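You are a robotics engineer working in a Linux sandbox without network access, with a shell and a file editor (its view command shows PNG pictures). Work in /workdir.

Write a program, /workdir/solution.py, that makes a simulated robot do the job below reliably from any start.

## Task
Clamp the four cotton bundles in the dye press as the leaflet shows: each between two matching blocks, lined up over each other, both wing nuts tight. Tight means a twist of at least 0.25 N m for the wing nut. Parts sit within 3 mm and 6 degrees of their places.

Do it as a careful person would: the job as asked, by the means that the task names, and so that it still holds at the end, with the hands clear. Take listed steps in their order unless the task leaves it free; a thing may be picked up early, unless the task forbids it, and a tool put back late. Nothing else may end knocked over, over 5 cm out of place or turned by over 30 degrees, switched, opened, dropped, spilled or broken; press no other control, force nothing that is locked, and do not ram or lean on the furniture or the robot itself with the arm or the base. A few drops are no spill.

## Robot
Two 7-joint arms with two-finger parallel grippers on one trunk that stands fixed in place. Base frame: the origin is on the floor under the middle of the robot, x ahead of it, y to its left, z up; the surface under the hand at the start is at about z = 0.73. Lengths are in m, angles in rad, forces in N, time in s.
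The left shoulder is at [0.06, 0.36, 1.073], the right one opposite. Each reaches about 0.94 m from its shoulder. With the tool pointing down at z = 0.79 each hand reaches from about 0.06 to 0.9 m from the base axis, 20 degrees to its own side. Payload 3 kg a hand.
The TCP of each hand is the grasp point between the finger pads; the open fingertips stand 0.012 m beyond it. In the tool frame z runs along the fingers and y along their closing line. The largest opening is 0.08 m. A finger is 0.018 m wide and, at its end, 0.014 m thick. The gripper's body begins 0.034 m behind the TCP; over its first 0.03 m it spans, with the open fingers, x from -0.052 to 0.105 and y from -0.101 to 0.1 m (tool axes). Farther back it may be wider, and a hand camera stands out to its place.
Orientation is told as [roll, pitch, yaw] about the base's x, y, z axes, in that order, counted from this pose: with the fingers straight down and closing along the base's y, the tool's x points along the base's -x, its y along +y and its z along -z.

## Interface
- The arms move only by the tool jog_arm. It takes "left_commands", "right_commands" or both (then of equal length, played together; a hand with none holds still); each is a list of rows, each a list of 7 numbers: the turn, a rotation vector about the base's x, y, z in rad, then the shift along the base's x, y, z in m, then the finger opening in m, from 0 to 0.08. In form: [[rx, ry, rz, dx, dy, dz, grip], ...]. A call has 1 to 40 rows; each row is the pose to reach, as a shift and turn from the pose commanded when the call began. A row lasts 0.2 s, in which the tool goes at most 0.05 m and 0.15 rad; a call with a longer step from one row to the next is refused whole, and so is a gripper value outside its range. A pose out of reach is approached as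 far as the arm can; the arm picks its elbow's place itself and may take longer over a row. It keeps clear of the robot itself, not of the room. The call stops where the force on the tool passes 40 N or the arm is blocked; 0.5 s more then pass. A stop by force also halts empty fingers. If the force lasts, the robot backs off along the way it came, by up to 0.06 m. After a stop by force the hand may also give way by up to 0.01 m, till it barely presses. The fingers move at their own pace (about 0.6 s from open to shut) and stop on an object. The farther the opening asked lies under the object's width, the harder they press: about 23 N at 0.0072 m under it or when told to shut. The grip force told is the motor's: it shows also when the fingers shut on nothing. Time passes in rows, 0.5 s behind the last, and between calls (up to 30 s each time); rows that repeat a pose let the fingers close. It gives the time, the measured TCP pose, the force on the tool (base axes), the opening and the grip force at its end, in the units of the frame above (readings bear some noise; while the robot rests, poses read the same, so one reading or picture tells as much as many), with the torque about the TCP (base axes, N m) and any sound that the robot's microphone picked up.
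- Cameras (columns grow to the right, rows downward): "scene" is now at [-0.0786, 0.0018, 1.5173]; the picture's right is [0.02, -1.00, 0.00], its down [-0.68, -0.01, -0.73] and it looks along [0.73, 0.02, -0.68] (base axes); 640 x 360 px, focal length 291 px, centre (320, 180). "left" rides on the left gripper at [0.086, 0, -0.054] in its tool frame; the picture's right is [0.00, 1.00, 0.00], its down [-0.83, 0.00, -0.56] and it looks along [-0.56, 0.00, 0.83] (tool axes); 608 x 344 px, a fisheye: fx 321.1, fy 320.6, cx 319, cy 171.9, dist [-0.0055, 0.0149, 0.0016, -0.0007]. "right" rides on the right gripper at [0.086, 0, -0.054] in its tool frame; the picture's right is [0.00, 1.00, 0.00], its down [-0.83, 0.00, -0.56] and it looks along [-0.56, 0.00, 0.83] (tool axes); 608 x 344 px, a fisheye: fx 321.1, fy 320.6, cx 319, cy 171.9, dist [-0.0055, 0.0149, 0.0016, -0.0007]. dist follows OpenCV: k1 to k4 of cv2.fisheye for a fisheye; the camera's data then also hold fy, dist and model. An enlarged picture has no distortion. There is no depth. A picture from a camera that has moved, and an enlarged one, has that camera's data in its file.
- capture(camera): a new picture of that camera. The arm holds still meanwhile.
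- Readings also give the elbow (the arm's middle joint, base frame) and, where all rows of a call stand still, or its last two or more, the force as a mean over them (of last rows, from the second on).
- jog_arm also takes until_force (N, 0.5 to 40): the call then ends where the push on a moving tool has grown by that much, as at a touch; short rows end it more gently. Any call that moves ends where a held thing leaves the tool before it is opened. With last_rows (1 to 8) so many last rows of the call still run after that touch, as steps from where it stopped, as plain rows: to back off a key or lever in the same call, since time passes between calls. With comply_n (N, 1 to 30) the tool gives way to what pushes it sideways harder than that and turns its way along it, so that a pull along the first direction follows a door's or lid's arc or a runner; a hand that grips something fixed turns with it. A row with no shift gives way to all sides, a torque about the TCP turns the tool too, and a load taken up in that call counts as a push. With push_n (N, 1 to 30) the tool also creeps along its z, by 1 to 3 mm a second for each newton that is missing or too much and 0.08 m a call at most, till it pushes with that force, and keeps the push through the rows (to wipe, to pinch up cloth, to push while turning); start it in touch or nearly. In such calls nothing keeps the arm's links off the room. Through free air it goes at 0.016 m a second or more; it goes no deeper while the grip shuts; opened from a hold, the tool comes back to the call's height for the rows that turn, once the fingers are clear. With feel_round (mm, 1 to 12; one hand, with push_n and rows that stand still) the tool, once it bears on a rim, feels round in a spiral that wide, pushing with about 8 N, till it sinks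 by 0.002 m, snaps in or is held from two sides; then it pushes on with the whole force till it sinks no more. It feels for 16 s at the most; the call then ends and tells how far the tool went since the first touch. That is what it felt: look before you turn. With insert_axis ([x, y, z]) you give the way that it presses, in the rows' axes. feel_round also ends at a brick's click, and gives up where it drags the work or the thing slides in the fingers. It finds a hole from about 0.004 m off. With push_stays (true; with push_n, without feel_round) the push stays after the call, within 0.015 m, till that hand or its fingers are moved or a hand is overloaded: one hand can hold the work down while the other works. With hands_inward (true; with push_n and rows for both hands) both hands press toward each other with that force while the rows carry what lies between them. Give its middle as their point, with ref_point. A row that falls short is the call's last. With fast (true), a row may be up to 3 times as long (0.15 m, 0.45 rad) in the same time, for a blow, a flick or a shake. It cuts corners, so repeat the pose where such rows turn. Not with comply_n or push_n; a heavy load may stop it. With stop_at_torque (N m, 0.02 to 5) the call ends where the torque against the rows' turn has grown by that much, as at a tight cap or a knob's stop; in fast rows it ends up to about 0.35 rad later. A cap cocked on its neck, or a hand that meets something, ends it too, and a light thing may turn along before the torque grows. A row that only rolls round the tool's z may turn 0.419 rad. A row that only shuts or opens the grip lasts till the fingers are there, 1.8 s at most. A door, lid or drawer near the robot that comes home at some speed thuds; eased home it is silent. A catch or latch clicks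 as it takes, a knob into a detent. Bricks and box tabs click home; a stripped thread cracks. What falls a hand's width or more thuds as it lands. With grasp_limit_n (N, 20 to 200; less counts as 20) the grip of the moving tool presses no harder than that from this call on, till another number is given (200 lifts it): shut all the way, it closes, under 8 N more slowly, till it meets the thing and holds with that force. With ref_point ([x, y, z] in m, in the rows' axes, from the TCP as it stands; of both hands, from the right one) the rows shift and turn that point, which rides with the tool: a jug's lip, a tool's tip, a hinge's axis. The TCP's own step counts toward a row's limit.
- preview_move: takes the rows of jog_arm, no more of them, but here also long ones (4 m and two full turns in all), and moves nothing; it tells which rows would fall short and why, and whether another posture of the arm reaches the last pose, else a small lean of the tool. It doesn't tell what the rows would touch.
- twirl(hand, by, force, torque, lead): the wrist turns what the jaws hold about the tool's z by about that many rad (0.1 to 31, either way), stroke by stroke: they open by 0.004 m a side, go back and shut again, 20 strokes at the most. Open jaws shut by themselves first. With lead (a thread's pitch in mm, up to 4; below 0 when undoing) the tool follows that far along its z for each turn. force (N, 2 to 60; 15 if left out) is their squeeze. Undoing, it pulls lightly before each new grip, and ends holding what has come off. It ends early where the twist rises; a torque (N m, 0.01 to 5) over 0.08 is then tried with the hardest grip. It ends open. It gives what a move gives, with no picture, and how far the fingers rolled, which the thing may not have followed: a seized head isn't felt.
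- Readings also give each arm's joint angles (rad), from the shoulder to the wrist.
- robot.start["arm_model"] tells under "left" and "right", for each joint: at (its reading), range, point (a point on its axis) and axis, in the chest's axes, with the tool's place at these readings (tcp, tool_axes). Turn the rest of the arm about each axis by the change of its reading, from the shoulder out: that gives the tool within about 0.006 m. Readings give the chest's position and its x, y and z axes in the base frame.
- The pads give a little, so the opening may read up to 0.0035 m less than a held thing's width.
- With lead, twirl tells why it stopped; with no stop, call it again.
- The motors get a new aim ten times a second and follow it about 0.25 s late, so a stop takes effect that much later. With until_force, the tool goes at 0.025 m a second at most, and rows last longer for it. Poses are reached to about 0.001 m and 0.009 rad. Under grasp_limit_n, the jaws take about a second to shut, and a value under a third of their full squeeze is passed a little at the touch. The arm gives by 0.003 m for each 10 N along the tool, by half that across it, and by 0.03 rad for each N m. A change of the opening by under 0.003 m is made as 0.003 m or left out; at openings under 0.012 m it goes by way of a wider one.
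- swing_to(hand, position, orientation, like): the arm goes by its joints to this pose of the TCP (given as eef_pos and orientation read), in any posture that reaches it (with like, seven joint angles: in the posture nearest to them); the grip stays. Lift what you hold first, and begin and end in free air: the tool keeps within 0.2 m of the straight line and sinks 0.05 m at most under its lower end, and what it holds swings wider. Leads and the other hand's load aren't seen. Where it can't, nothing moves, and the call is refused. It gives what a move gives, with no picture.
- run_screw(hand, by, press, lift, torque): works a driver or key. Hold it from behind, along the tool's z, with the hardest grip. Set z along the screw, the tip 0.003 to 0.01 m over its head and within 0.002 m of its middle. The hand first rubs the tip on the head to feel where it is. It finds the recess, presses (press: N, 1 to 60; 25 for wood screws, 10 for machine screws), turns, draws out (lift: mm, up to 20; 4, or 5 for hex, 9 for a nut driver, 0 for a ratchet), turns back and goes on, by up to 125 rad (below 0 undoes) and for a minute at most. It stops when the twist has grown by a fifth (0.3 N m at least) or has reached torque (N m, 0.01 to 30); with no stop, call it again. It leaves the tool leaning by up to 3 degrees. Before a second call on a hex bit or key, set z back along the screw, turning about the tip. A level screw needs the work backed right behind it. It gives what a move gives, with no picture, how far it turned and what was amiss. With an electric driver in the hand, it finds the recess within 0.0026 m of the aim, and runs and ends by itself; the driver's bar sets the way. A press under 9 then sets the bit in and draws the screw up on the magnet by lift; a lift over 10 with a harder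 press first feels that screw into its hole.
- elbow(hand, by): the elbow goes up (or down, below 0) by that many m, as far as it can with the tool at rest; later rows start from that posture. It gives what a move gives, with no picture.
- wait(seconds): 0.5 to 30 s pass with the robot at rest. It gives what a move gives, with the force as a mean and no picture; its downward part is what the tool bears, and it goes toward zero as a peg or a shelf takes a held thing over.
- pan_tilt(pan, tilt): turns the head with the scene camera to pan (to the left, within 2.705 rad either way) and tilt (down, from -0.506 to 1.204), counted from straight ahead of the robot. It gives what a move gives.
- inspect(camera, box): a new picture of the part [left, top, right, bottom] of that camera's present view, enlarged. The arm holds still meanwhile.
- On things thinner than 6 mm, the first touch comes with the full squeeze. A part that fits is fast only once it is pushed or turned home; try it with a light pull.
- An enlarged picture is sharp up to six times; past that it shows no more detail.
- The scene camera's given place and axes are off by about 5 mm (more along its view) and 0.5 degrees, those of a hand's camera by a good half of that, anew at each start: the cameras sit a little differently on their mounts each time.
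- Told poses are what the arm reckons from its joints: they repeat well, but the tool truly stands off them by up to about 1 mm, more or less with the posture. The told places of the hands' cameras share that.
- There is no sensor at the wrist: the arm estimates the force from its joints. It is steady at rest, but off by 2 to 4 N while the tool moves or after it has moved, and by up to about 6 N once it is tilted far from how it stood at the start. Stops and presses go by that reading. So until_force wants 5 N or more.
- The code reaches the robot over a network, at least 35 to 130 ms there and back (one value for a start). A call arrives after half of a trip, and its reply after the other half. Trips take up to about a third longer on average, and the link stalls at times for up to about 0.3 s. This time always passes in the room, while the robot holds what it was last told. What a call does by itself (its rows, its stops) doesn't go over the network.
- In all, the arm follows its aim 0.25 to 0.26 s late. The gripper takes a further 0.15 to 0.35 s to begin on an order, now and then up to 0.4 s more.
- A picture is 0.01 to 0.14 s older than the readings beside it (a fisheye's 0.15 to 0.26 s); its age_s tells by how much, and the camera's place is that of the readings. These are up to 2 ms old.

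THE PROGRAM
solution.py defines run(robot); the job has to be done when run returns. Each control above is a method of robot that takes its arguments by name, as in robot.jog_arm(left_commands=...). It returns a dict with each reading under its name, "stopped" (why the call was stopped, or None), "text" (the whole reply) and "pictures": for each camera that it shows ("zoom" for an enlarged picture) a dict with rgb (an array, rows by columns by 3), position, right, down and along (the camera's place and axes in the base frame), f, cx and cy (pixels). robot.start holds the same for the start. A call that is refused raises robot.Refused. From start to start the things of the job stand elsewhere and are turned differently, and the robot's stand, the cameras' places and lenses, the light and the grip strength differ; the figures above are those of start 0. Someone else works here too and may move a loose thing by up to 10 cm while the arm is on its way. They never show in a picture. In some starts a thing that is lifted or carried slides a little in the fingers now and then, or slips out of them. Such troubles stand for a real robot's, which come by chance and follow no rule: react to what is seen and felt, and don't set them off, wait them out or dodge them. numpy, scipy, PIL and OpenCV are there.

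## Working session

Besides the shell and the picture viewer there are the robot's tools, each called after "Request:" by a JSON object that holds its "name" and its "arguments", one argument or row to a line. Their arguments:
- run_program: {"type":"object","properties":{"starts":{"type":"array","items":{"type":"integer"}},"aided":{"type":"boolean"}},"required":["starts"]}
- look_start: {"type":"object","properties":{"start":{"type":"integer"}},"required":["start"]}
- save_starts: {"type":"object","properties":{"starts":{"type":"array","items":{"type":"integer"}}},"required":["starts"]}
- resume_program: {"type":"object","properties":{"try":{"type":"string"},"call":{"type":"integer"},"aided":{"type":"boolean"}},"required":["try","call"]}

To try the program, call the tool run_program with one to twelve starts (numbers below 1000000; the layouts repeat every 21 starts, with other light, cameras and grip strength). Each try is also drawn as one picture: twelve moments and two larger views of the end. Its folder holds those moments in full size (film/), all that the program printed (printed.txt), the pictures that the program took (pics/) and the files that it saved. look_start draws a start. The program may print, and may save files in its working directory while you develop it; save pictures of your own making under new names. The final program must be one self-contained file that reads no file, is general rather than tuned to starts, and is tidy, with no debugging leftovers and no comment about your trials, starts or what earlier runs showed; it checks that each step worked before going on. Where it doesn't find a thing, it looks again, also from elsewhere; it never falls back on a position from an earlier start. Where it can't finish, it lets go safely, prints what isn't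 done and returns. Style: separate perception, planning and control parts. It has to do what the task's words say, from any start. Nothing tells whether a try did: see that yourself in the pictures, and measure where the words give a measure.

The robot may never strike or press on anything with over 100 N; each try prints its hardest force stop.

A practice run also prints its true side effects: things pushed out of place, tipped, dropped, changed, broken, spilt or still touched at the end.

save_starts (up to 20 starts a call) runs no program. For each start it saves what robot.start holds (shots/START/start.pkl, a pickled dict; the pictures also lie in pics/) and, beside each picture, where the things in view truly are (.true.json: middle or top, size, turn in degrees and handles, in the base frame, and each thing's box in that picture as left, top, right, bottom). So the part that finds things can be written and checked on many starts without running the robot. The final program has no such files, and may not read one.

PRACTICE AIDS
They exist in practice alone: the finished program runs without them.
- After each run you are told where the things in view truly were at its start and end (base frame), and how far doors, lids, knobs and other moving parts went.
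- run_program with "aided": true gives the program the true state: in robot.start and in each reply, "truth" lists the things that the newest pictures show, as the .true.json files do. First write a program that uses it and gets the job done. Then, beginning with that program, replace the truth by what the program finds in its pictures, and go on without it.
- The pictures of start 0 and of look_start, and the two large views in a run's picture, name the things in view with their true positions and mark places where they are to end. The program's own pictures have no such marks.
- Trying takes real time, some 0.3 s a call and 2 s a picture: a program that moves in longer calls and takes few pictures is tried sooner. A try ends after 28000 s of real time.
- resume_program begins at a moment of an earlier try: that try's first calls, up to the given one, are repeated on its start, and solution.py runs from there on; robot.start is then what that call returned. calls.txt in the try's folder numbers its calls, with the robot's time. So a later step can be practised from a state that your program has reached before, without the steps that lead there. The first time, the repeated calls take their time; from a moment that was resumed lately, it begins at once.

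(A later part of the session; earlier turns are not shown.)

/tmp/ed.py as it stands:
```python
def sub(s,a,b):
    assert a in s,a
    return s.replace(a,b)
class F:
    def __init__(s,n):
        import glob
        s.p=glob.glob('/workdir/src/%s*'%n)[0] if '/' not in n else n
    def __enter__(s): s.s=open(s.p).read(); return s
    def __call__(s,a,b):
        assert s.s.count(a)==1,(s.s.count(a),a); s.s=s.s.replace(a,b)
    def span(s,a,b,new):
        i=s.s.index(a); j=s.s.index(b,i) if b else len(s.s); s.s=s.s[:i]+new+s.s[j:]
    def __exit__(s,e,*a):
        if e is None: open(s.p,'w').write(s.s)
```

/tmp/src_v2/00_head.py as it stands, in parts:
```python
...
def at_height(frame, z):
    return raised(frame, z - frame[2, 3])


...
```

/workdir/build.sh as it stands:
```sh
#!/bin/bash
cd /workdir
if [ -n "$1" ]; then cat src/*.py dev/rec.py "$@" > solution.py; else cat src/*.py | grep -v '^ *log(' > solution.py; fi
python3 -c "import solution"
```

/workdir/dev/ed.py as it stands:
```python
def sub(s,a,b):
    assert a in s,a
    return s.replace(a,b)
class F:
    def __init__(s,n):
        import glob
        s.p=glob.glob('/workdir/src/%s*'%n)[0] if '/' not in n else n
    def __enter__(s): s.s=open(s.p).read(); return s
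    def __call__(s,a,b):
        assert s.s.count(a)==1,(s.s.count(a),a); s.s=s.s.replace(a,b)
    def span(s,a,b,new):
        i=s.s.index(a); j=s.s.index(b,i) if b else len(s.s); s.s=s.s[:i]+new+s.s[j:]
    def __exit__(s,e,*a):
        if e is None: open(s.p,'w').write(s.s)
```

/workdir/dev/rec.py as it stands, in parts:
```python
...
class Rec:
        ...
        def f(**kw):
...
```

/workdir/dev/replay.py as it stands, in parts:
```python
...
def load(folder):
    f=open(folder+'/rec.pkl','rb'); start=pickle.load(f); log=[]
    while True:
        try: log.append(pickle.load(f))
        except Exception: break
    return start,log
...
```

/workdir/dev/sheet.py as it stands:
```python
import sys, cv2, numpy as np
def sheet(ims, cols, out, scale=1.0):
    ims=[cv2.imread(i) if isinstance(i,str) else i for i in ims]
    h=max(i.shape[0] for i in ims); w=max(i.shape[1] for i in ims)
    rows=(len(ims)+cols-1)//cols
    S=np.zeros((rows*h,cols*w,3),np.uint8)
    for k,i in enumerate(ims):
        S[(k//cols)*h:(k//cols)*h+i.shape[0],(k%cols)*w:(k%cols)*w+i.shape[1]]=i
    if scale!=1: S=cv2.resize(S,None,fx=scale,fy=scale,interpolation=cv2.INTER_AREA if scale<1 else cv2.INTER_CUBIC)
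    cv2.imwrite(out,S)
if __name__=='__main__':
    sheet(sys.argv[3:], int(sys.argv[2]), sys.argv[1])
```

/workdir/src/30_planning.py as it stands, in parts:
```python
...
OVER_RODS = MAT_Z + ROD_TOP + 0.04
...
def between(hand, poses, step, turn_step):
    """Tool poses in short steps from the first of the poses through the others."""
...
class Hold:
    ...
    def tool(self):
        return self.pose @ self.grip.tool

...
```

```bash
cd /workdir && cat src/40_control.py; sed -n 560,692p src/20_perception.py; cat dev/t_probe.py | head -30; ls shots | tr '\n' ' '
```

```text
# ======================================================================================
# Control
# ======================================================================================

STIFFNESS = 1700  # of the arm along the tool, N/m


class Link:
    """The robot and its latest readings."""

    def __init__(self, robot):
        self.robot = robot
        self.readings, self.moved = dict(robot.start), False
        self.offsets = {hand: np.zeros(3) for hand in HANDS}  # from the told to the true tool position

    def call(self, name, **arguments):
        try:
            reply = getattr(self.robot, name)(**arguments)
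        except self.robot.Refused as refusal:
            raise Trouble(f"{name} was refused: {refusal}") from refusal
        self.readings.update(reply)
        self.moved = name == "jog_arm"
        return reply

    def come_to_rest(self):
        """Pictures are older than the readings beside them, so the arm has to have stood for a while."""
        if self.moved:
            self.call("wait", seconds=0.6)

    def tool(self, hand):
        turn = Rotation.from_euler("xyz", self.readings[hand + "_orientation"]).as_rotvec()
        return pose(self.readings[hand + "_eef_pos"] + self.offsets[hand], turn=turn) @ DOWN

    def width(self, hand):
        return self.readings[hand + "_grip_width"]


class Arm:
    """One arm. Rows count from the commanded pose, so that pose is kept here as the aim."""

    def __init__(self, link, hand):
        self.link, self.hand = link, hand
        self.aim = link.tool(hand)
        self.opening = min(MAX_OPENING, link.width(hand))
        self.load = None  # the part in the fingers, with its pose in the tool's frame

    @property
    def aim(self):
        return pose(self.link.offsets[self.hand]) @ self._commanded

    @aim.setter
    def aim(self, frame):
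        self._commanded = pose(-self.link.offsets[self.hand]) @ frame

    @property
    def tool(self):
        return self.link.tool(self.hand)

    @property
    def width(self):
        return self.link.width(self.hand)

    @property
    def torque(self):
        return self.link.readings[self.hand + "_ft_torque"][2]

    @property
    def is_holding(self):
        return self.opening == 0 and self.width > 0.003

    @property
    def elbow_is_aside(self):
        return abs(self.link.readings[self.hand + "_joint angles"][2]) > 0.6

    def jog(self, rows, **options):
        rows = [[float(value) for value in (*row, self.opening)] for row in rows]
        return self.link.call("jog_arm", **{self.hand + "_commands": rows}, **options)["stopped"]

    def follow(self, poses, **options):
        """Go through the poses; gives why the arm stopped short, or None."""
        while poses:
            rows, start = [], self.aim
            for frame in poses[:40]:
                turn = turn_of(frame @ inv(start))
                if norm(turn) > 2.95:
                    break
                rows.append(np.r_[turn, frame[:3, 3] - start[:3, 3]])
            stopped = self.jog(rows, **options)
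            self.aim, poses = poses[len(rows) - 1], poses[len(rows):]
            miss = inv(self.aim) @ self.tool
            if stopped or norm(miss[:3, 3]) > 0.008 or norm(turn_of(miss)) > 0.06:
                self.aim = self.tool
                if stopped and "row's line" in stopped and norm(rows[-1][:3]) < 0.01:
                    line = unit(rows[-1][3:])
                    self.aim = pose(line * (line @ (self.tool[:3, 3] - start[:3, 3]))) @ start
                return stopped or "the arm fell short of its aim"
        return None

    def move(self, *targets, step=0.045, turn_step=0.14, **options):
        """Go through free air and come to rest."""
        stopped = self.follow(between(self.hand, [self.aim, *targets], step, turn_step) + [targets[-1]], **options)
        if stopped:
            raise Trouble(stopped)

    def park(self):
        """Go out of the way, and there raise the elbow, which drifts aside as the arm works."""
        goal = parking(self.hand)
        if norm(self.aim - goal) < 0.03:
            return
        try:
            self.move(at_height(self.aim, max(self.aim[2, 3], OVER_RODS)), goal)
        except Trouble:  # a joint may be at its end; from high enough the arm can swing there
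            self.move(at_height(self.aim, OVER_RODS + 0.06))
        self.link.call("swing_to", hand=self.hand, position=(goal[:3, 3] - self.link.offsets[self.hand]).tolist(),
                       orientation=[0.0, 0.0, float(yaw_of(goal @ DOWN))], like=list(PARKED_JOINTS))
        self.aim = goal
        self.steady()

    def steady(self):
        """In free air: bring the reckoned aim to the measured pose, or toward it if noise may be the cause."""
        miss = np.r_[(self.tool - self.aim)[:3, 3], turn_of(self.tool @ inv(self.aim))]
        self.aim = moved(self.aim, miss * (1 if norm(miss[:3]) > 0.001 else 0.25))

    def feel(self, target, force=7.0, creep=0.004):
        """Go straight to the target, the last bit slowly; gives whether it touched on the way."""
        way = target[:3, 3] - self.aim[:3, 3]
        poses = between(self.hand, [self.aim, pose(-min(creep, norm(way)) * unit(way)) @ target], 0.005, 0.05)
        poses += [pose(-left * unit(way)) @ target for left in np.arange(0, min(creep, norm(way)), 0.001)[::-1]]
        stopped = self.follow(poses, until_force=force)
        if stopped and "force" not in stopped:
            raise Trouble(stopped)
        return bool(stopped)

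    def turn(self, angle, centre=None, push=0.0):
        """Turn about the upright line through the centre, or fast about the tool's own, pushing down meanwhile."""
        if abs(angle) > 3.15:
            angle /= 2
            self.turn(angle, centre, push)
        count = 1 + int(abs(angle) / (0.4 if centre is None and not push else 0.14))
        start, centre = self.aim, self.aim[:3, 3] if centre is None else centre
        rows = [np.r_[0, 0, share, (swung(start, centre, share) - start)[:3, 3]]
                for share in np.r_[np.linspace(0, angle, count + 1)[1:], angle, angle]]
        stopped = self.jog(rows, **({"push_n": push} if push else {}))
        self.aim = self.tool if stopped else swung(start, centre, angle)
        if stopped:
            raise Trouble(stopped)
        if push:
            rest = at_height(self.aim, self.tool[2, 3])
            self.aim = raised(rest, -push / STIFFNESS)
            self.move(rest)

    def wind(self, angle, torque):
        """Shut the fingers, turn clockwise and open them, all in one go; gives whether the torque stopped the turn."""
        rows = [[0, 0, -float(share), 0, 0, 0, 0] for share in np.linspace(0, angle, 2 + int(angle / 0.41))]
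        rows.append([*rows[-1][:6], self.opening])
        reply = self.link.call("jog_arm", **{self.hand + "_commands": rows}, stop_at_torque=torque, fast=True)
        if not reply["stopped"]:
            self.aim = swung(self.aim, self.aim[:3, 3], -angle)
            return False
        self.aim = self.tool
        self.grip(self.opening)
        if "torque" not in reply["stopped"]:
            raise Trouble(reply["stopped"])
        return True

    def grip(self, opening):
        self.opening = float(np.clip(opening, 0, MAX_OPENING))
        self.jog([np.zeros(6)])

    def seize(self, width, name):
        self.grip(0)
        log("width", self.width - width)
        if not max(0.003, width - 0.006) < self.width < width + 0.002:
            raise Trouble(f"the {name} isn't between the fingers")

    def release(self, opening, rise):
        self.grip(opening)
        self.load = None
        self.move(raised(self.aim, rise), step=0.02)



class Eyes:
    """The three cameras, with what has been learnt about how they sit on their mounts."""

    def __init__(self, link):
        self.link = link
        self.lenses = dict(link.robot.start["pictures"])
        self.mounts = {hand: inv(link.tool(hand)) @ camera_pose(self.lenses[hand]) for hand in HANDS}
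        self.corrections = {camera: EYE for camera in self.lenses}
        self.are_calibrated = False

    def box_around(self, camera, points):
        """The part of a camera's picture that holds the points."""
        lens = self.lenses[camera]
        frame = self.link.tool(camera) @ self.mounts[camera] if camera in HANDS else camera_pose(lens)
        local = apply(inv(frame @ self.corrections[camera]), points)
        off_axis = np.arctan2(norm(local[:, :2], axis=1), local[:, 2])
        spread = off_axis if "dist" in lens else np.tan(np.minimum(off_axis, 1.4))
        pixels = lens["f"] * spread[:, None] * unit(local[:, :2]) + [lens["cx"], lens["cy"]]
        size = np.array(lens["rgb"].shape[1::-1])
        half = np.maximum(np.ptp(pixels, axis=0), size / 7) / 2
        middle = np.clip((pixels.min(0) + pixels.max(0)) / 2, 20 - half, size - 20 + half)
        return [int(v) for v in np.r_[np.maximum(middle - half, 0), np.minimum(middle + half + 1, size)]]

    def view(self, camera, picture):
        if camera not in HANDS:
            return View(picture, camera_pose(picture) @ self.corrections[camera])
        frame = pose(self.link.offsets[camera]) @ camera_pose(picture)
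        tool = frame @ inv(self.mounts[camera])
        return View(picture, frame @ self.corrections[camera], [(hand_shape(self.link.width(camera)), tool)], tool)

    def look(self, camera, points):
        """An enlarged view of the points."""
        self.link.come_to_rest()
        reply = self.link.call("inspect", camera=camera, box=self.box_around(camera, np.array(points)))
        return self.view(camera, reply["pictures"]["zoom"])

    def look_at(self, camera, *bodies, margin=0.01):
        corners = np.concatenate([apply(frame, np.concatenate(shape.corners)) for shape, frame in bodies])
        return self.look(camera, (corners[:, None] + with_z(rectangle(2, 2) * margin, 0)).reshape(-1, 3))

    def look_at_load(self, arm, *bodies):
        return self.look_at(arm.hand, (arm.load.kind.shape, arm.aim @ arm.load.pose), *bodies)

    def sight_press(self, camera, guess):
        return sight_of(camera, self.look_at(camera, (BASE.shape, guess), margin=0.02), BASE.shape, guess)

    def sight_pads(self, hand):
        pads = pad_shape(self.link.width(hand))
        view = self.look(hand, apply(self.link.tool(hand), pads.points * 1.15))
        view.hiders = []
        guesses = at_depths(view, [view.tool], np.arange(-9, 10) * 0.0015)
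        return Sight(hand, view, pads, locate(view, pads, guesses, 0.008, (0.004,) * 6, axes=view.pose[:3, :2].T))

    def sight_mat(self):
        """The head turns to other sides if the mat isn't in view."""
        for head in (None, (0, 0.75), (0.5, 0.75), (-0.5, 0.75), (0, 1.1), (0, 0.4)):
            if head:
                self.link.call("pan_tilt", pan=head[0], tilt=head[1])
            self.lenses["scene"] = self.link.call("capture", camera="scene")["pictures"]["scene"]
            rough = find_mat(self.view("scene", self.lenses["scene"]))
            if rough is None:
                continue
            view = self.look_at("scene", (MAT, rough), margin=0.03)
            view.repaint(greenness(view, rough))
            sight = sight_of("scene", view, MAT, rough)
            if sight.fit.support > 0.6:
                return sight
        raise Trouble("the mat with the parts isn't in view")

    def survey(self, camera, bench):
        """Forget the loose parts that a camera shows to be gone, and add the missing ones that it shows."""
        corners = with_z(grid(*np.c_[Clutter.LOW - [0.02, 0], Clutter.HIGH]), 0)
        clutter = Clutter(self.look(camera, apply(bench.mat, corners)), bench.mat)
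        bench.loose = list(filter(clutter.bears_out, bench.loose))
        for body in bench.bodies():
            clutter.erase(body)
        views, wanted = [], bench.missing
        for blob in clutter.blobs():
            kinds = [kind for kind in likely_kinds(blob) if kind in wanted & bench.missing]
            if not kinds:
                continue
            half = (0.15, 0.07) if blob.length > 0.13 else (0.05, 0.05)
            around = apply(pose(blob.middle, blob.axis), with_z(2 * rectangle(*half), 0))
            view = next((view for view in views if view.shows(around).all()), None) or self.look(camera, around)
            views.append(view)
            fits = {kind: fit_blob(view, blob, kind, bench) for kind in kinds}
            found = [Part(kind, fit.pose) for kind, fit in fits.items() if fit]
            part = max(filter(clutter.bears_out, found), default=None,
                       key=lambda part: fits[part.kind].evidence * part.kind.shape.step)
            if part:
                log(camera + " " + part.kind.name, fits[part.kind], EYE)
                clutter.erase(part.body)
                bench.add(part)

    def calibrate(self, sights):
        """Learn how the cameras sit and how far the arms are off; gives the poses of the mat and the press."""
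        places = {sight.shape: sight.place for sight in sights if sight.shape in (MAT, BASE.shape)}
        spreads = {"scene": (0.005, 0.005, 0.015) + (0.009,) * 3, **dict.fromkeys(places, (0.02, 0.02, 0, 0, 0, 0.1))}
        for hand in HANDS:
            spreads[hand], spreads[hand + " arm"] = (0.003, 0.003) + (0.005,) * 4, (0.0008,) * 3 + (0,) * 3
        spreads.update({sight.view: (0.0003,) * 3 + (0.001,) * 3 for sight in sights if sight.shape in places})
        spread = np.concatenate(list(spreads.values()))

        def scene(numbers):
            changes, listed = dict(zip(spreads, numbers.reshape(-1, 6))), []
            for camera, view, shape, _ in sights:
                true = view.tool
                if shape in places:
                    true = moved(places[shape], changes[shape] + changes[view] - changes.get(camera + " arm", 0))
                listed.append((view, shape, view.pose @ inv(view.pose @ moved(EYE, changes[camera])) @ true, ()))
            return listed

        def mismatch(numbers):
            pixels = [view.project(apply(seeming, shape.points[::9]))
                      - view.project(apply(sight.fit.pose, shape.points[::9]))
                      for (view, shape, seeming, _), sight in zip(scene(numbers * spread), sights)]
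            return np.r_[np.concatenate(pixels).ravel() / 2, numbers]

        start = least_squares(mismatch, np.zeros(len(spread)), max_nfev=8).x * spread
        numbers, fits = adjust(scene, spread, (0.001, 0.0008, 0.0006), start)
        log("calibration", np.array([fit.support * 100 for fit in fits]))
        if min(fit.support for fit in fits) < 0.55:
            raise Trouble("the cameras don't agree on where the press is")
        changes = dict(zip(spreads, numbers.reshape(-1, 6)))
        for camera in self.corrections:
            self.corrections[camera] = self.corrections[camera] @ moved(EYE, changes[camera])
        for hand in HANDS:
            self.link.offsets[hand] += changes[hand + " arm"][:3]
        self.are_calibrated = True
        return [moved(places[shape], changes[shape]) for shape in (MAT, BASE.shape)]


def run(robot):
    s=robot.start
    for k,v in s.items():
        if k.startswith(('left','right')) and any(w in k for w in ('pos','orient','width','joint','elbow','force')): print(k,v)
    print(s.get('stopped'))
    robot.inspect(camera='scene',box=[200,110,460,260])
    for h in HANDS: robot.capture(camera=h)
0 1 10 11 12 13 2 21 22 23 24 25 26 27 28 29 3 30 4 42 43 44 45 46 47 48 49 5 50 51 6 63 64 65 66 67 68 69 7 70 71 72 8 84 85 86 87 88 89 9 90 91 92 93 
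```

```bash
cd /workdir && cat > dev/t_fresh.py <<'EOF'
MOST_SETBACKS=3
_main=main
def main(robot):
    r=dict(robot.wait(seconds=0.6)); r['pictures']={c:robot.capture(camera=c)['pictures'][c] for c in ('scene','left','right')}
    robot.start={**robot.start,**r}
    _main(robot)
EOF
./build.sh dev/t_fresh.py
```

```text
(no output)
```

Request:
{"name": "resume_program", "arguments": {
  "try": "077_start220",
  "call": 47
}}

```text
start 220: the program ran to its end; ended at 1537 s after 883 calls; force stops 0; side effects: none; picture: runs/080_start220/film.png
truly, at the start (base frame, m): press base middle [0.791, -0.106, 0.817], turned 84.0 degrees; middle board middle [0.844, 0.217, 0.745], turned -90.0 degrees; clamp bar middle [0.922, -0.439, 0.746], turned 87.0 degrees; triangle block middle [0.658, 0.166, 0.746], turned -90.0 degrees; triangle block middle [0.748, 0.086, 0.746], turned -120.0 degrees; cotton bundle middle [0.65, -0.323, 0.748], turned -96.0 degrees; hexagon block middle [0.744, 0.322, 0.746], turned -65.0 degrees; hexagon block middle [0.654, 0.244, 0.746], turned -95.0 degrees; cotton bundle middle [0.651, -0.423, 0.748], turned -92.0 degrees; round block middle [0.744, 0.166, 0.746], turned -40.0 degrees; round block middle [0.655, 0.088, 0.746], turned -70.0 degrees; cotton bundle middle [0.745, -0.323, 0.748], turned -88.0 degrees; square block middle [0.654, 0.322, 0.746], turned -15.0 degrees; square block middle [0.744, 0.244, 0.746], turned -45.0 degrees; cotton bundle middle [0.746, -0.423, 0.748], turned -84.0 degrees; thick washer middle [0.589, 0.038, 0.743], turned 81.0 degrees
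truly, at the end (base frame, m): press base middle [0.703, -0.043, 0.817], turned 89.0 degrees; middle board middle [0.704, -0.043, 0.813], turned 89.0 degrees; clamp bar middle [0.702, -0.042, 0.869], turned 89.0 degrees; triangle block middle [0.704, -0.082, 0.767], turned -31.0 degrees; triangle block middle [0.704, -0.088, 0.8], turned -151.0 degrees; cotton bundle middle [0.703, -0.085, 0.784], turned -91.0 degrees; hexagon block middle [0.705, -0.001, 0.8], turned -31.0 degrees; hexagon block middle [0.704, -0.002, 0.767], turned -91.0 degrees; cotton bundle middle [0.704, -0.001, 0.784], turned -91.0 degrees; round block middle [0.702, -0.085, 0.822], turned -40.0 degrees; round block middle [0.702, -0.083, 0.855], turned -71.0 degrees; cotton bundle middle [0.704, -0.002, 0.838], turned -91.0 degrees; square block middle [0.704, -0.002, 0.822], turned -1.0 degrees; square block middle [0.704, 0.0, 0.854], turned -1.0 degrees; cotton bundle middle [0.702, -0.084, 0.838], turned -92.0 degrees; thick washer middle [0.705, 0.065, 0.879], turned 80.0 degrees
Looking again: the arm fell short of its aim
Looking again: the arm fell short of its aim
Looking again: what the cotton bundle is to lie on has been moved
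UNDONE [] 18
cpu 90
```

```bash
cd /workdir && grep -nE "ACTION|TROUBLE|stop|lifted|swung|pressing|dragged|withstood" runs/080_start220/log.txt | cut -c1-190 | head -90
```

```text
21:37 ACTION MOVE round block left g0 (0.655 0.088 0.739 y0 t0)->(0.611 0.099 0.739 y0 t0)
28:55 ACTION MOVE wing nut right g1 (0.645 -0.198 0.739 y90 t0)->(0.613 -0.232 0.739 y90 t0)
35:75 ACTION MOVE wing nut left g0 (0.645 -0.118 0.739 y-89 t0)->(0.613 -0.095 0.739 y-30 t0)
42:95 ACTION WALK (0.816 -0.166 0.739 y95 t0) -1:0.030,1.66,0.030
44:101 lifted [0.4 1.3 -12.2] [-0.5 -0.1 -4.0]
45:102 swung [-0.9 3.5 -10.1] [0.3 0.3 -0.5]
48:115 ACTION MOVE cotton bundle right g0 (0.746 -0.322 0.739 y2 t0)->(0.747 -0.593 0.730 y0 t0)
55:133 ACTION MOVE triangle block left g4 (0.801 0.065 0.739 y4 t0)->(0.745 0.410 0.730 y0 t0)
62:154 ACTION MOVE round block left g0 (0.612 0.099 0.739 y59 t0)->(0.635 0.406 0.730 y59 t0)
69:172 ACTION MOVE wing nut right g0 (0.613 -0.095 0.739 y-29 t0)->(0.639 -0.506 0.739 y-30 t0)
76:192 ACTION WALK (0.690 -0.031 0.739 y90 t0) -1:0.000,1.16,0.000 1:0.000,1.57,0.120
78:196 lifted [-1.9 1.7 -11.5] [0.0 0.1 -4.2]
79:197 swung [-3.3 -4.7 -7.7] [-0.4 -1.2 0.6]
82:207 TROUBLE the arm fell short of its aim 
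85:217 ACTION WALK (0.680 -0.030 0.739 y90 t0) -1:0.000,1.08,0.000 1:0.000,1.57,0.120
87:221 lifted [0.0 1.0 -11.6] [-0.5 -0.3 -3.6]
88:222 swung [-1.3 1.3 -13.4] [0.3 -0.4 0.3]
91:230 TROUBLE the arm fell short of its aim 
94:240 ACTION WALK (0.700 -0.045 0.738 y90 t0) 1:0.127,1.72,0.000 -1:0.000,1.57,0.000
96:245 lifted [-1.9 -1.5 -11.0] [0.2 -0.5 -5.0]
97:247 swung [-0.3 -1.0 -10.6] [0.1 0.1 -0.9]
101:260 lifted [0.1 2.4 -12.9] [-0.7 -0.1 -4.3]
102:261 swung [-1.5 -3.4 -10.2] [-0.2 -1.7 0.9]
105:274 ACTION MOUNT 0 triangle block left g3 (0.654 0.166 0.739 y30 t0)->(0.703 -0.085 0.760 y89 t0)
116:295 ACTION MOUNT 1 hexagon block left g1 (0.654 0.244 0.739 y85 t0)->(0.705 -0.001 0.760 y89 t0)
129:317 ACTION MOUNT 2 cotton bundle right g0 (0.650 -0.322 0.739 y-95 t0)->(0.704 -0.085 0.774 y-90 t0)
140:337 ACTION MOUNT 3 cotton bundle right g0 (0.651 -0.423 0.739 y87 t0)->(0.705 -0.001 0.774 y89 t0)
151:356 ACTION MOUNT 4 triangle block left g1 (0.745 0.410 0.730 y119 t0)->(0.704 -0.085 0.793 y89 t0)
163:376 ACTION MOUNT 5 hexagon block left g0 (0.744 0.323 0.739 y55 t0)->(0.705 -0.001 0.793 y89 t0)
175:394 ACTION DRAG middle board left (0.852 0.321 0.764 y-146 t25)->(0.823 0.329 0.764 y-146 t25)
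177:400 pressing [-3.5 0.3 4.4] [-0.3 -0.0 2.6]
178:401 dragged [-0.4 0.6 4.6] [0.8 0.3 2.5]
180:407 ACTION MOUNT 6 middle board left g1 (0.831 0.227 0.739 y-83 t0)->(0.705 -0.044 0.807 y89 t0)
196:434 ACTION MOUNT 7 round block left g1 (0.745 0.167 0.739 y-75 t0)->(0.704 -0.085 0.814 y-75 t0)
208:455 ACTION MOUNT 8 square block left g1 (0.654 0.323 0.739 y75 t0)->(0.705 -0.001 0.814 y89 t0)
220:476 ACTION MOUNT 9 cotton bundle right g0 (0.746 -0.423 0.739 y-83 t0)->(0.704 -0.085 0.828 y-90 t0)
231:496 ACTION MOUNT 10 cotton bundle right g0 (0.746 -0.594 0.730 y90 t0)->(0.705 -0.001 0.828 y89 t0)
240:509 TROUBLE what the cotton bundle is to lie on has been moved 
245:522 ACTION MOUNT 8 square block right g1 (0.706 -0.004 0.814 y88 t0)->(0.705 -0.001 0.814 y89 t0)
258:543 ACTION MOUNT 10 cotton bundle right g0 (0.747 -0.593 0.730 y88 t0)->(0.705 -0.001 0.828 y89 t0)
269:561 ACTION MOUNT 11 round block left g0 (0.635 0.405 0.730 y-90 t0)->(0.704 -0.085 0.847 y-90 t0)
281:581 ACTION MOUNT 12 square block left g0 (0.744 0.245 0.739 y45 t0)->(0.705 -0.001 0.847 y89 t0)
293:599 ACTION DRAG clamp bar right (0.928 -0.324 0.767 y161 t44)->(0.809 -0.293 0.766 y149 t25)
295:606 pressing [-1.0 -2.6 4.4] [0.1 0.2 3.0]
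296:607 dragged [1.4 -1.0 1.5] [0.1 -0.2 0.5]
298:613 ACTION DRAG clamp bar right (0.887 -0.320 0.766 y146 t25)->(0.799 -0.297 0.766 y148 t25)
300:618 pressing [-2.2 -2.4 5.7] [-0.3 0.1 2.7]
301:619 dragged [1.0 -0.8 5.2] [1.0 -1.3 2.6]
303:625 ACTION MOUNT 13 clamp bar right g0 (0.832 -0.405 0.739 y110 t0)->(0.705 -0.043 0.861 y89 t0)
319:650 ACTION MOUNT 14 washer right g0 (0.591 -0.159 0.739 y-15 t0)->(0.703 -0.151 0.875 y-15 t0)
331:671 ACTION MOUNT 15 washer right g0 (0.588 0.038 0.739 y-15 t0)->(0.706 0.065 0.875 y-15 t0)
344:692 ACTION MOUNT 16 wing nut right g0 (0.614 -0.232 0.739 y90 t0)->(0.702 -0.151 0.883 y89 t0)
354:710 stop stopped in row 11 (right hand): the force on the tool changed by as much as was asked; the commanded pose now lies on the row's line, as far along as the tool g
358:718 ACTION MOUNT 17 wing nut right g0 (0.638 -0.506 0.739 y-29 t0)->(0.706 0.065 0.883 y-30 t0)
368:737 stop stopped in row 12 (right hand): the force on the tool changed by as much as was asked; the commanded pose now lies on the row's line, as far along as the tool g
404:839 stop stopped in row 9 (right hand): the torque grew by the amount asked; the commanded pose is now the measured one
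408:851 stop stopped in row 4 (left hand): the torque grew by the amount asked; the commanded pose is now the measured one
413:865 withstood 0.81
418:878 withstood 0.76
```

```bash
cd /workdir && cat > /tmp/t2.py <<'EOF'
import sys; sys.path.insert(0,'dev')
from replay import *
st,lg=load('runs/080_start220')
for n in list(range(204,209))+list(range(228,232)):
    name,kw,o=lg[n-1]
    k={a:(len(b),np.array(b[-1])) if 'commands' in a else b for a,b in kw.items()}
    print(n,name,k)
    if name=='jog_arm':
        h='left' if 'left_commands' in kw else 'right'
        print('   ',o[h+'_eef_pos'],o[h+'_orientation'],o[h+'_contact_force'],o[h+'_joint angles'],o['stopped'], [l for l in o['text'].split('\n') if 'short' in l or 'reach' in l])
print([j['range'] for j in st['arm_model']['left']['joints']] if 'arm_model' in st else '')
EOF
python3 /tmp/t2.py 2>&1 | cut -c1-330
```

```text
204 wait {'seconds': 0.6}
205 inspect {'camera': 'right', 'box': [96, 0, 509, 283]}
206 inspect {'camera': 'right', 'box': [180, 61, 427, 243]}
207 jog_arm {'right_commands': (9, array([-0.0005, -0.0001,  0.4935,  0.1481,  0.0806, -0.1232,  0.04  ]))}
    [0.7851, -0.0736, 1.064] [0.0, -0.002, 0.351] [-1.0, -1.0, -0.1] [0.248, 1.073, 0.489, 0.447, -0.428, 1.665, 0.103] None ['right hand out of reach, approached as far as the arm can: row 5 (row 5: the arm is stretched; short by 0.009 m and 0.017 rad)']
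208 wait {'seconds': 0.6}
228 inspect {'camera': 'right', 'box': [97, 0, 505, 288]}
229 inspect {'camera': 'right', 'box': [182, 57, 429, 242]}
230 jog_arm {'right_commands': (9, array([ 0.0005,  0.0003,  0.4957,  0.1467,  0.0804, -0.1231,  0.04  ]))}
    [0.7858, -0.0754, 1.0633] [0.005, 0.002, 0.361] [-1.3, -0.9, 0.0] [0.269, 1.028, 0.34, 0.508, -0.284, 1.628, 0.072] None ['right hand out of reach, approached as far as the arm can: row 5 (row 5: the arm is stretched; short by 0.006 m and 0.017 rad)']
231 wait {'seconds': 0.6}
Traceback (most recent call last):
  File "/tmp/t2.py", line 11, in <module>
    print([j['range'] for j in st['arm_model']['left']['joints']] if 'arm_model' in st else '')
                               ~~~~~~~~~~~~~~~~~~~~~~~^^^^^^^^^^
KeyError: 'joints'
```

```bash
cd /workdir && cat > /tmp/e4.py <<'EOF'
from ed import F
with F('30') as f:
    f('''    lowest = max(start[2, 3], end[2, 3])
    for z in np.r_[np.arange(lowest, OVER_RODS + 0.03, 0.02), max(lowest, OVER_RODS + 0.05)]:
        level = [at_height(start, z), at_height(end, z)]
        if all(map(is_clear, between(hand, level, 0.015, 0.1))):
            break
    return level + [end]
''','''    lowest = min(max(start[2, 3], end[2, 3]), OVER_RODS + 0.01)
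    for z in np.r_[np.arange(lowest, OVER_RODS + 0.035, 0.02), OVER_RODS + 0.05]:
        aloft = [at_height(tool, max(z, tool[2, 3])) for tool in (start, end)]
        if all(map(is_clear, between(hand, aloft, 0.015, 0.1))):
            break
    return aloft + [end]
''')
EOF
PYTHONPATH=dev python3 /tmp/e4.py && ./build.sh dev/t_full.py; grep -h TROUBLE runs/07[2-5]_*/log.txt | sed 's/^[0-9]* //' | sed 's/row [0-9]*/row/' | cut -c1-100 | sort | uniq -c | sort -rn; cat runs/07[67]_*/printed.txt | sed 's/row [0-9]*/row/' | cut -c1-100 | sort | uniq -c | sort -rn
```

```text
     16 TROUBLE the wing nut isn't where it was expected 
      6 TROUBLE what the cotton bundle is to lie on has been moved 
      5 TROUBLE the cotton bundle isn't where it was expected 
      5 TROUBLE stopped in row (right hand): the held thing left the tool; the commanded pose is now the mea
      4 TROUBLE the triangle block doesn't go into its place 
      3 TROUBLE the hexagon block isn't where it was expected 
      3 TROUBLE no way to get the clamp bar to its place 
      2 TROUBLE stopped in row (left hand): the held thing left the tool; the commanded pose is now the meas
      1 TROUBLE what the hexagon block is to lie on has been moved 
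      1 TROUBLE what the clamp bar is to lie on has been moved 
      1 TROUBLE the washer isn't where it was expected 
      1 TROUBLE the press isn't where it was 
      1 TROUBLE the fingers met something beside the cotton bundle 
      1 TROUBLE the cotton bundle has slipped in the fingers 
      1 TROUBLE the clamp bar has slipped in the fingers 
     11 Done: the bundles are clamped and both wing nuts are tight.
      5 Looking again: stopped in row (left hand): the arm was blocked (forearm on something outside); the c
      4 Looking again: stopped in row (left hand): the held thing left the tool; the commanded pose is now t
      3 Looking again: the triangle block isn't where it was expected
      3 Looking again: stopped in row (left hand): the arm was blocked; the commanded pose is now the measur
      2 Looking again: the round block isn't where it was expected
      2 Looking again: the cotton bundle isn't between the fingers
      2 Looking again: stopped in row (right hand): the held thing left the tool; the commanded pose is now 
      1 Not done: fitting a triangle block, fitting a cotton bundle, fitting a cotton bundle, fitting a tria
      1 Looking again: the washer isn't where it was expected
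      1 Looking again: the cotton bundle isn't where it was expected
      1 Looking again: no way to get the triangle block to its place
```

```bash
cd /workdir && cat dev/errstat.py | head -40; python3 dev/judge.py 'runs/075*' 2>&1 | cut -c1-260
```

```text
import sys,glob,numpy as np
sys.argv,args=sys.argv[:1],sys.argv[1:]
exec(open('dev/judge.py').read())
from collections import defaultdict
first=defaultdict(list); final=defaultdict(list)
for folder in sorted(sum((glob.glob(a) for a in args),[])):
    hist=defaultdict(list)
    for n,r in recs(folder):
        if not r.get('truth'): continue
        T=things(r['truth']); press=next((t for t in T if t['name']=='press base'),None)
        if not press: continue
        sgn=1 if press['yaw']<0 else -1
        for k,(e,d) in errors(T,press).items():
            if np.linalg.norm(e)<6: hist[k].append((n,e,d))
    for k,h in hist.items():
        first[k].append(h[min(2,len(h)-1)][1]); final[k].append(h[-1][1])
for k in sorted(final,key=lambda k:(k[1][1],k[1][0])):
    a,b=np.array(first[k]),np.array(final[k])
    print('%-15s %-16s n=%d first mean %s sd %s | final mean %s sd %s max %.1f'%(k[0],k[1],len(b),np.round(a.mean(0),1),np.round(a.std(0),1),np.round(b.mean(0),1),np.round(b.std(0),1),np.linalg.norm(b,axis=1).max()))
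runs/075_start147 | 16 | worst 168.1 mm | ('thick washer', (0.108, 0.879)) | turn 1
runs/075_start149 | 15 | worst 2.1 mm | ('round block', (-0.042, 0.8545)) | turn 1
runs/075_start150 | 16 | worst 132.2 mm | ('thick washer', (0.108, 0.879)) | turn 1
runs/075_start151 | 15 | worst 2.7 mm | ('round block', (-0.042, 0.8215)) | turn 1
runs/075_start153 | 16 | worst 139.5 mm | ('thick washer', (0.108, 0.879)) | turn 1 | 452 triangle block (-0.042, 0.8) [1. 2. 0.] | 452 hexagon block (0.042, 0.8) [-0.  3.  0.]
runs/075_start154 | 15 | worst 1.5 mm | ('square block', (0.042, 0.8545)) | turn 2
runs/075_start155 | 15 | worst 2.3 mm | ('square block', (0.042, 0.8215)) | turn 1
runs/075_start156 | 16 | worst 307.1 mm | ('thick washer', (0.108, 0.879)) | turn 1
runs/075_start158 | 15 | worst 2.8 mm | ('cotton bundle', (0.042, 0.838)) | turn 0
runs/075_start159 | 15 | worst 1.4 mm | ('clamp bar', (0, 0.868)) | turn 1
runs/075_start160 | 15 | worst 1.8 mm | ('cotton bundle', (-0.042, 0.838)) | turn 0
runs/075_start178 | 15 | worst 2.1 mm | ('round block', (-0.042, 0.8215)) | turn 1
```

```bash
cd /workdir && cat dev/judge.py; time python3 dev/errstat.py 'runs/073*' 'runs/075*' 2>&1 | cut -c1-200
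```

```text
"""judge aided dev runs from the recorded truth; lists moves of stacked parts too"""
import sys,glob,pickle,numpy as np
def recs(folder):
    f=open(folder+'/rec.pkl','rb'); yield 0,pickle.load(f); n=0
    while True:
        try: r=pickle.load(f)
        except Exception: return
        n+=1
        if not isinstance(r[2],str): yield n,r[2]
def things(t): return t['things'] if isinstance(t,dict) else t
def centre(t):
    c=np.array(t['centre'],float); a=np.radians(t.get('yaw') or 0)
    return c-0.0039*np.array([-np.sin(a),np.cos(a),0])*(t['name']=='triangle block')
PL={'triangle block':([(-.042,.767),(-.042,.8)],120),'hexagon block':([(.042,.767),(.042,.8)],60),'round block':([(-.042,.8215),(-.042,.8545)],0),
    'square block':([(.042,.8215),(.042,.8545)],90),'cotton bundle':([(x,z) for x in (-.042,.042) for z in (.784,.838)],90),'middle board':([(0,.813)],360),'clamp bar':([(0,.868)],180),
    'thick washer':([(-.108,.879),(.108,.879)],0)}
def errors(T,press):
    a=np.radians(press['yaw']); R=np.array([[np.cos(a),np.sin(a)],[-np.sin(a),np.cos(a)]]); out={}
    for t in T:
        if t['name'] not in PL or 'centre' not in t: continue
        ps,sym=PL[t['name']]; c=centre(t); l=np.r_[R@(c-press['centre'])[:2],c[2]]
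        k=min(ps,key=lambda p:np.linalg.norm(l-(p[0],0,p[1]))); e=(l-(k[0],0,k[1]))*1000
        d=(((t.get('yaw') or 0)-press['yaw']+sym/2)%sym-sym/2) if sym else 0
        key=(t['name'],k)
        if key not in out or np.linalg.norm(e)<np.linalg.norm(out[key][0]): out[key]=(e,d)
    return out
for folder in sorted(sum((glob.glob(a) for a in sys.argv[1:]),[])):
    press=None; last={}; moves=[]
    for n,r in recs(folder):
        if not r.get('truth'): continue
        T=things(r['truth']); press=next((t for t in T if t['name']=='press base'),None)
        if not press: continue
        E=errors(T,press)
        for k,(e,d) in E.items():
            if k in last and np.linalg.norm(last[k][0])<2.5 and np.linalg.norm((e-last[k][0])[:2])>2.1 and abs(e[2])<3: moves.append(f'{n} {k[0]} {k[1]} {np.round(e-last[k][0])}')
        last.update(E)
    w=max(last,key=lambda k:np.linalg.norm(last[k][0]))
    print(folder,len(last),'worst %.1f mm'%np.linalg.norm(last[w][0]),w,'turn %.0f'%max(abs(d) for e,d in last.values()),*moves,sep=' | ')
triangle block  (-0.042, 0.767)  n=19 first mean [0.3 0.3 0. ] sd [0.6 0.5 0. ] | final mean [0.5 0.2 0. ] sd [0.5 0.7 0. ] max 1.6
hexagon block   (0.042, 0.767)   n=19 first mean [-0.3  0.2  0.3] sd [0.7 0.5 0.9] | final mean [-0.2  0.2  0. ] sd [0.5 0.8 0. ] max 1.8
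cotton bundle   (-0.042, 0.784)  n=19 first mean [-0.   0.1  0. ] sd [0.6 0.6 0. ] | final mean [0.2 0.2 0. ] sd [0.4 0.8 0. ] max 2.0
cotton bundle   (0.042, 0.784)   n=19 first mean [-0.3  0.3  0. ] sd [0.7 0.7 0. ] | final mean [-0.   0.4  0. ] sd [0.7 0.7 0. ] max 2.4
triangle block  (-0.042, 0.8)    n=19 first mean [-0.   0.1  0. ] sd [0.7 0.6 0. ] | final mean [0.1 0.4 0. ] sd [0.6 0.8 0. ] max 1.7
hexagon block   (0.042, 0.8)     n=19 first mean [-0.6  0.2  0.2] sd [0.7 0.6 0.7] | final mean [-0.4  0.6  0. ] sd [0.7 1.  0. ] max 2.2
middle board    (0, 0.813)       n=19 first mean [-0.3  0.1  0. ] sd [0.6 0.7 0. ] | final mean [-0.3  0.4  0. ] sd [0.6 0.7 0. ] max 1.4
round block     (-0.042, 0.8215) n=19 first mean [-0.5  0.2  0.5] sd [0.7 0.9 0. ] | final mean [-0.2  0.6  0.5] sd [0.8 1.  0. ] max 2.7
square block    (0.042, 0.8215)  n=19 first mean [-0.5  0.6  0.5] sd [0.5 0.9 0. ] | final mean [-0.5  1.   0.1] sd [0.7 0.8 0.5] max 2.5
cotton bundle   (-0.042, 0.838)  n=19 first mean [-0.3 -0.   0. ] sd [0.5 0.6 0. ] | final mean [-0.2  0.4  0. ] sd [0.5 0.7 0. ] max 1.8
cotton bundle   (0.042, 0.838)   n=19 first mean [0.3 0.3 0. ] sd [0.7 0.8 0. ] | final mean [0.6 0.6 0. ] sd [0.7 0.8 0. ] max 2.8
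round block     (-0.042, 0.8545) n=19 first mean [-0.2  0.3  0.7] sd [0.5 0.7 0.9] | final mean [0.2 0.3 0.4] sd [0.7 0.8 0.3] max 2.1
square block    (0.042, 0.8545)  n=19 first mean [-0.4  0.1  0.5] sd [0.7 0.6 0. ] | final mean [-0.1  0.4 -0.3] sd [0.7 0.7 0.4] max 1.6
clamp bar       (0, 0.868)       n=18 first mean [-0.3  0.3  0. ] sd [0.5 0.6 0. ] | final mean [-0.1  0.6  0. ] sd [0.8 0.6 0. ] max 1.4
thick washer    (-0.108, 0.879)  n=12 first mean [ 0.2 -0.2  0. ] sd [0.7 0.5 0. ] | final mean [0.2 0.4 0.8] sd [0.4 0.6 0.4] max 1.7
thick washer    (0.108, 0.879)   n=6 first mean [-0.8  0.3  0. ] sd [0.4 0.5 0. ] | final mean [-0.3  0.8  0. ] sd [0.7 0.7 0. ] max 2.0
real	0m5.266s
user	0m4.863s
sys	0m0.476s
```

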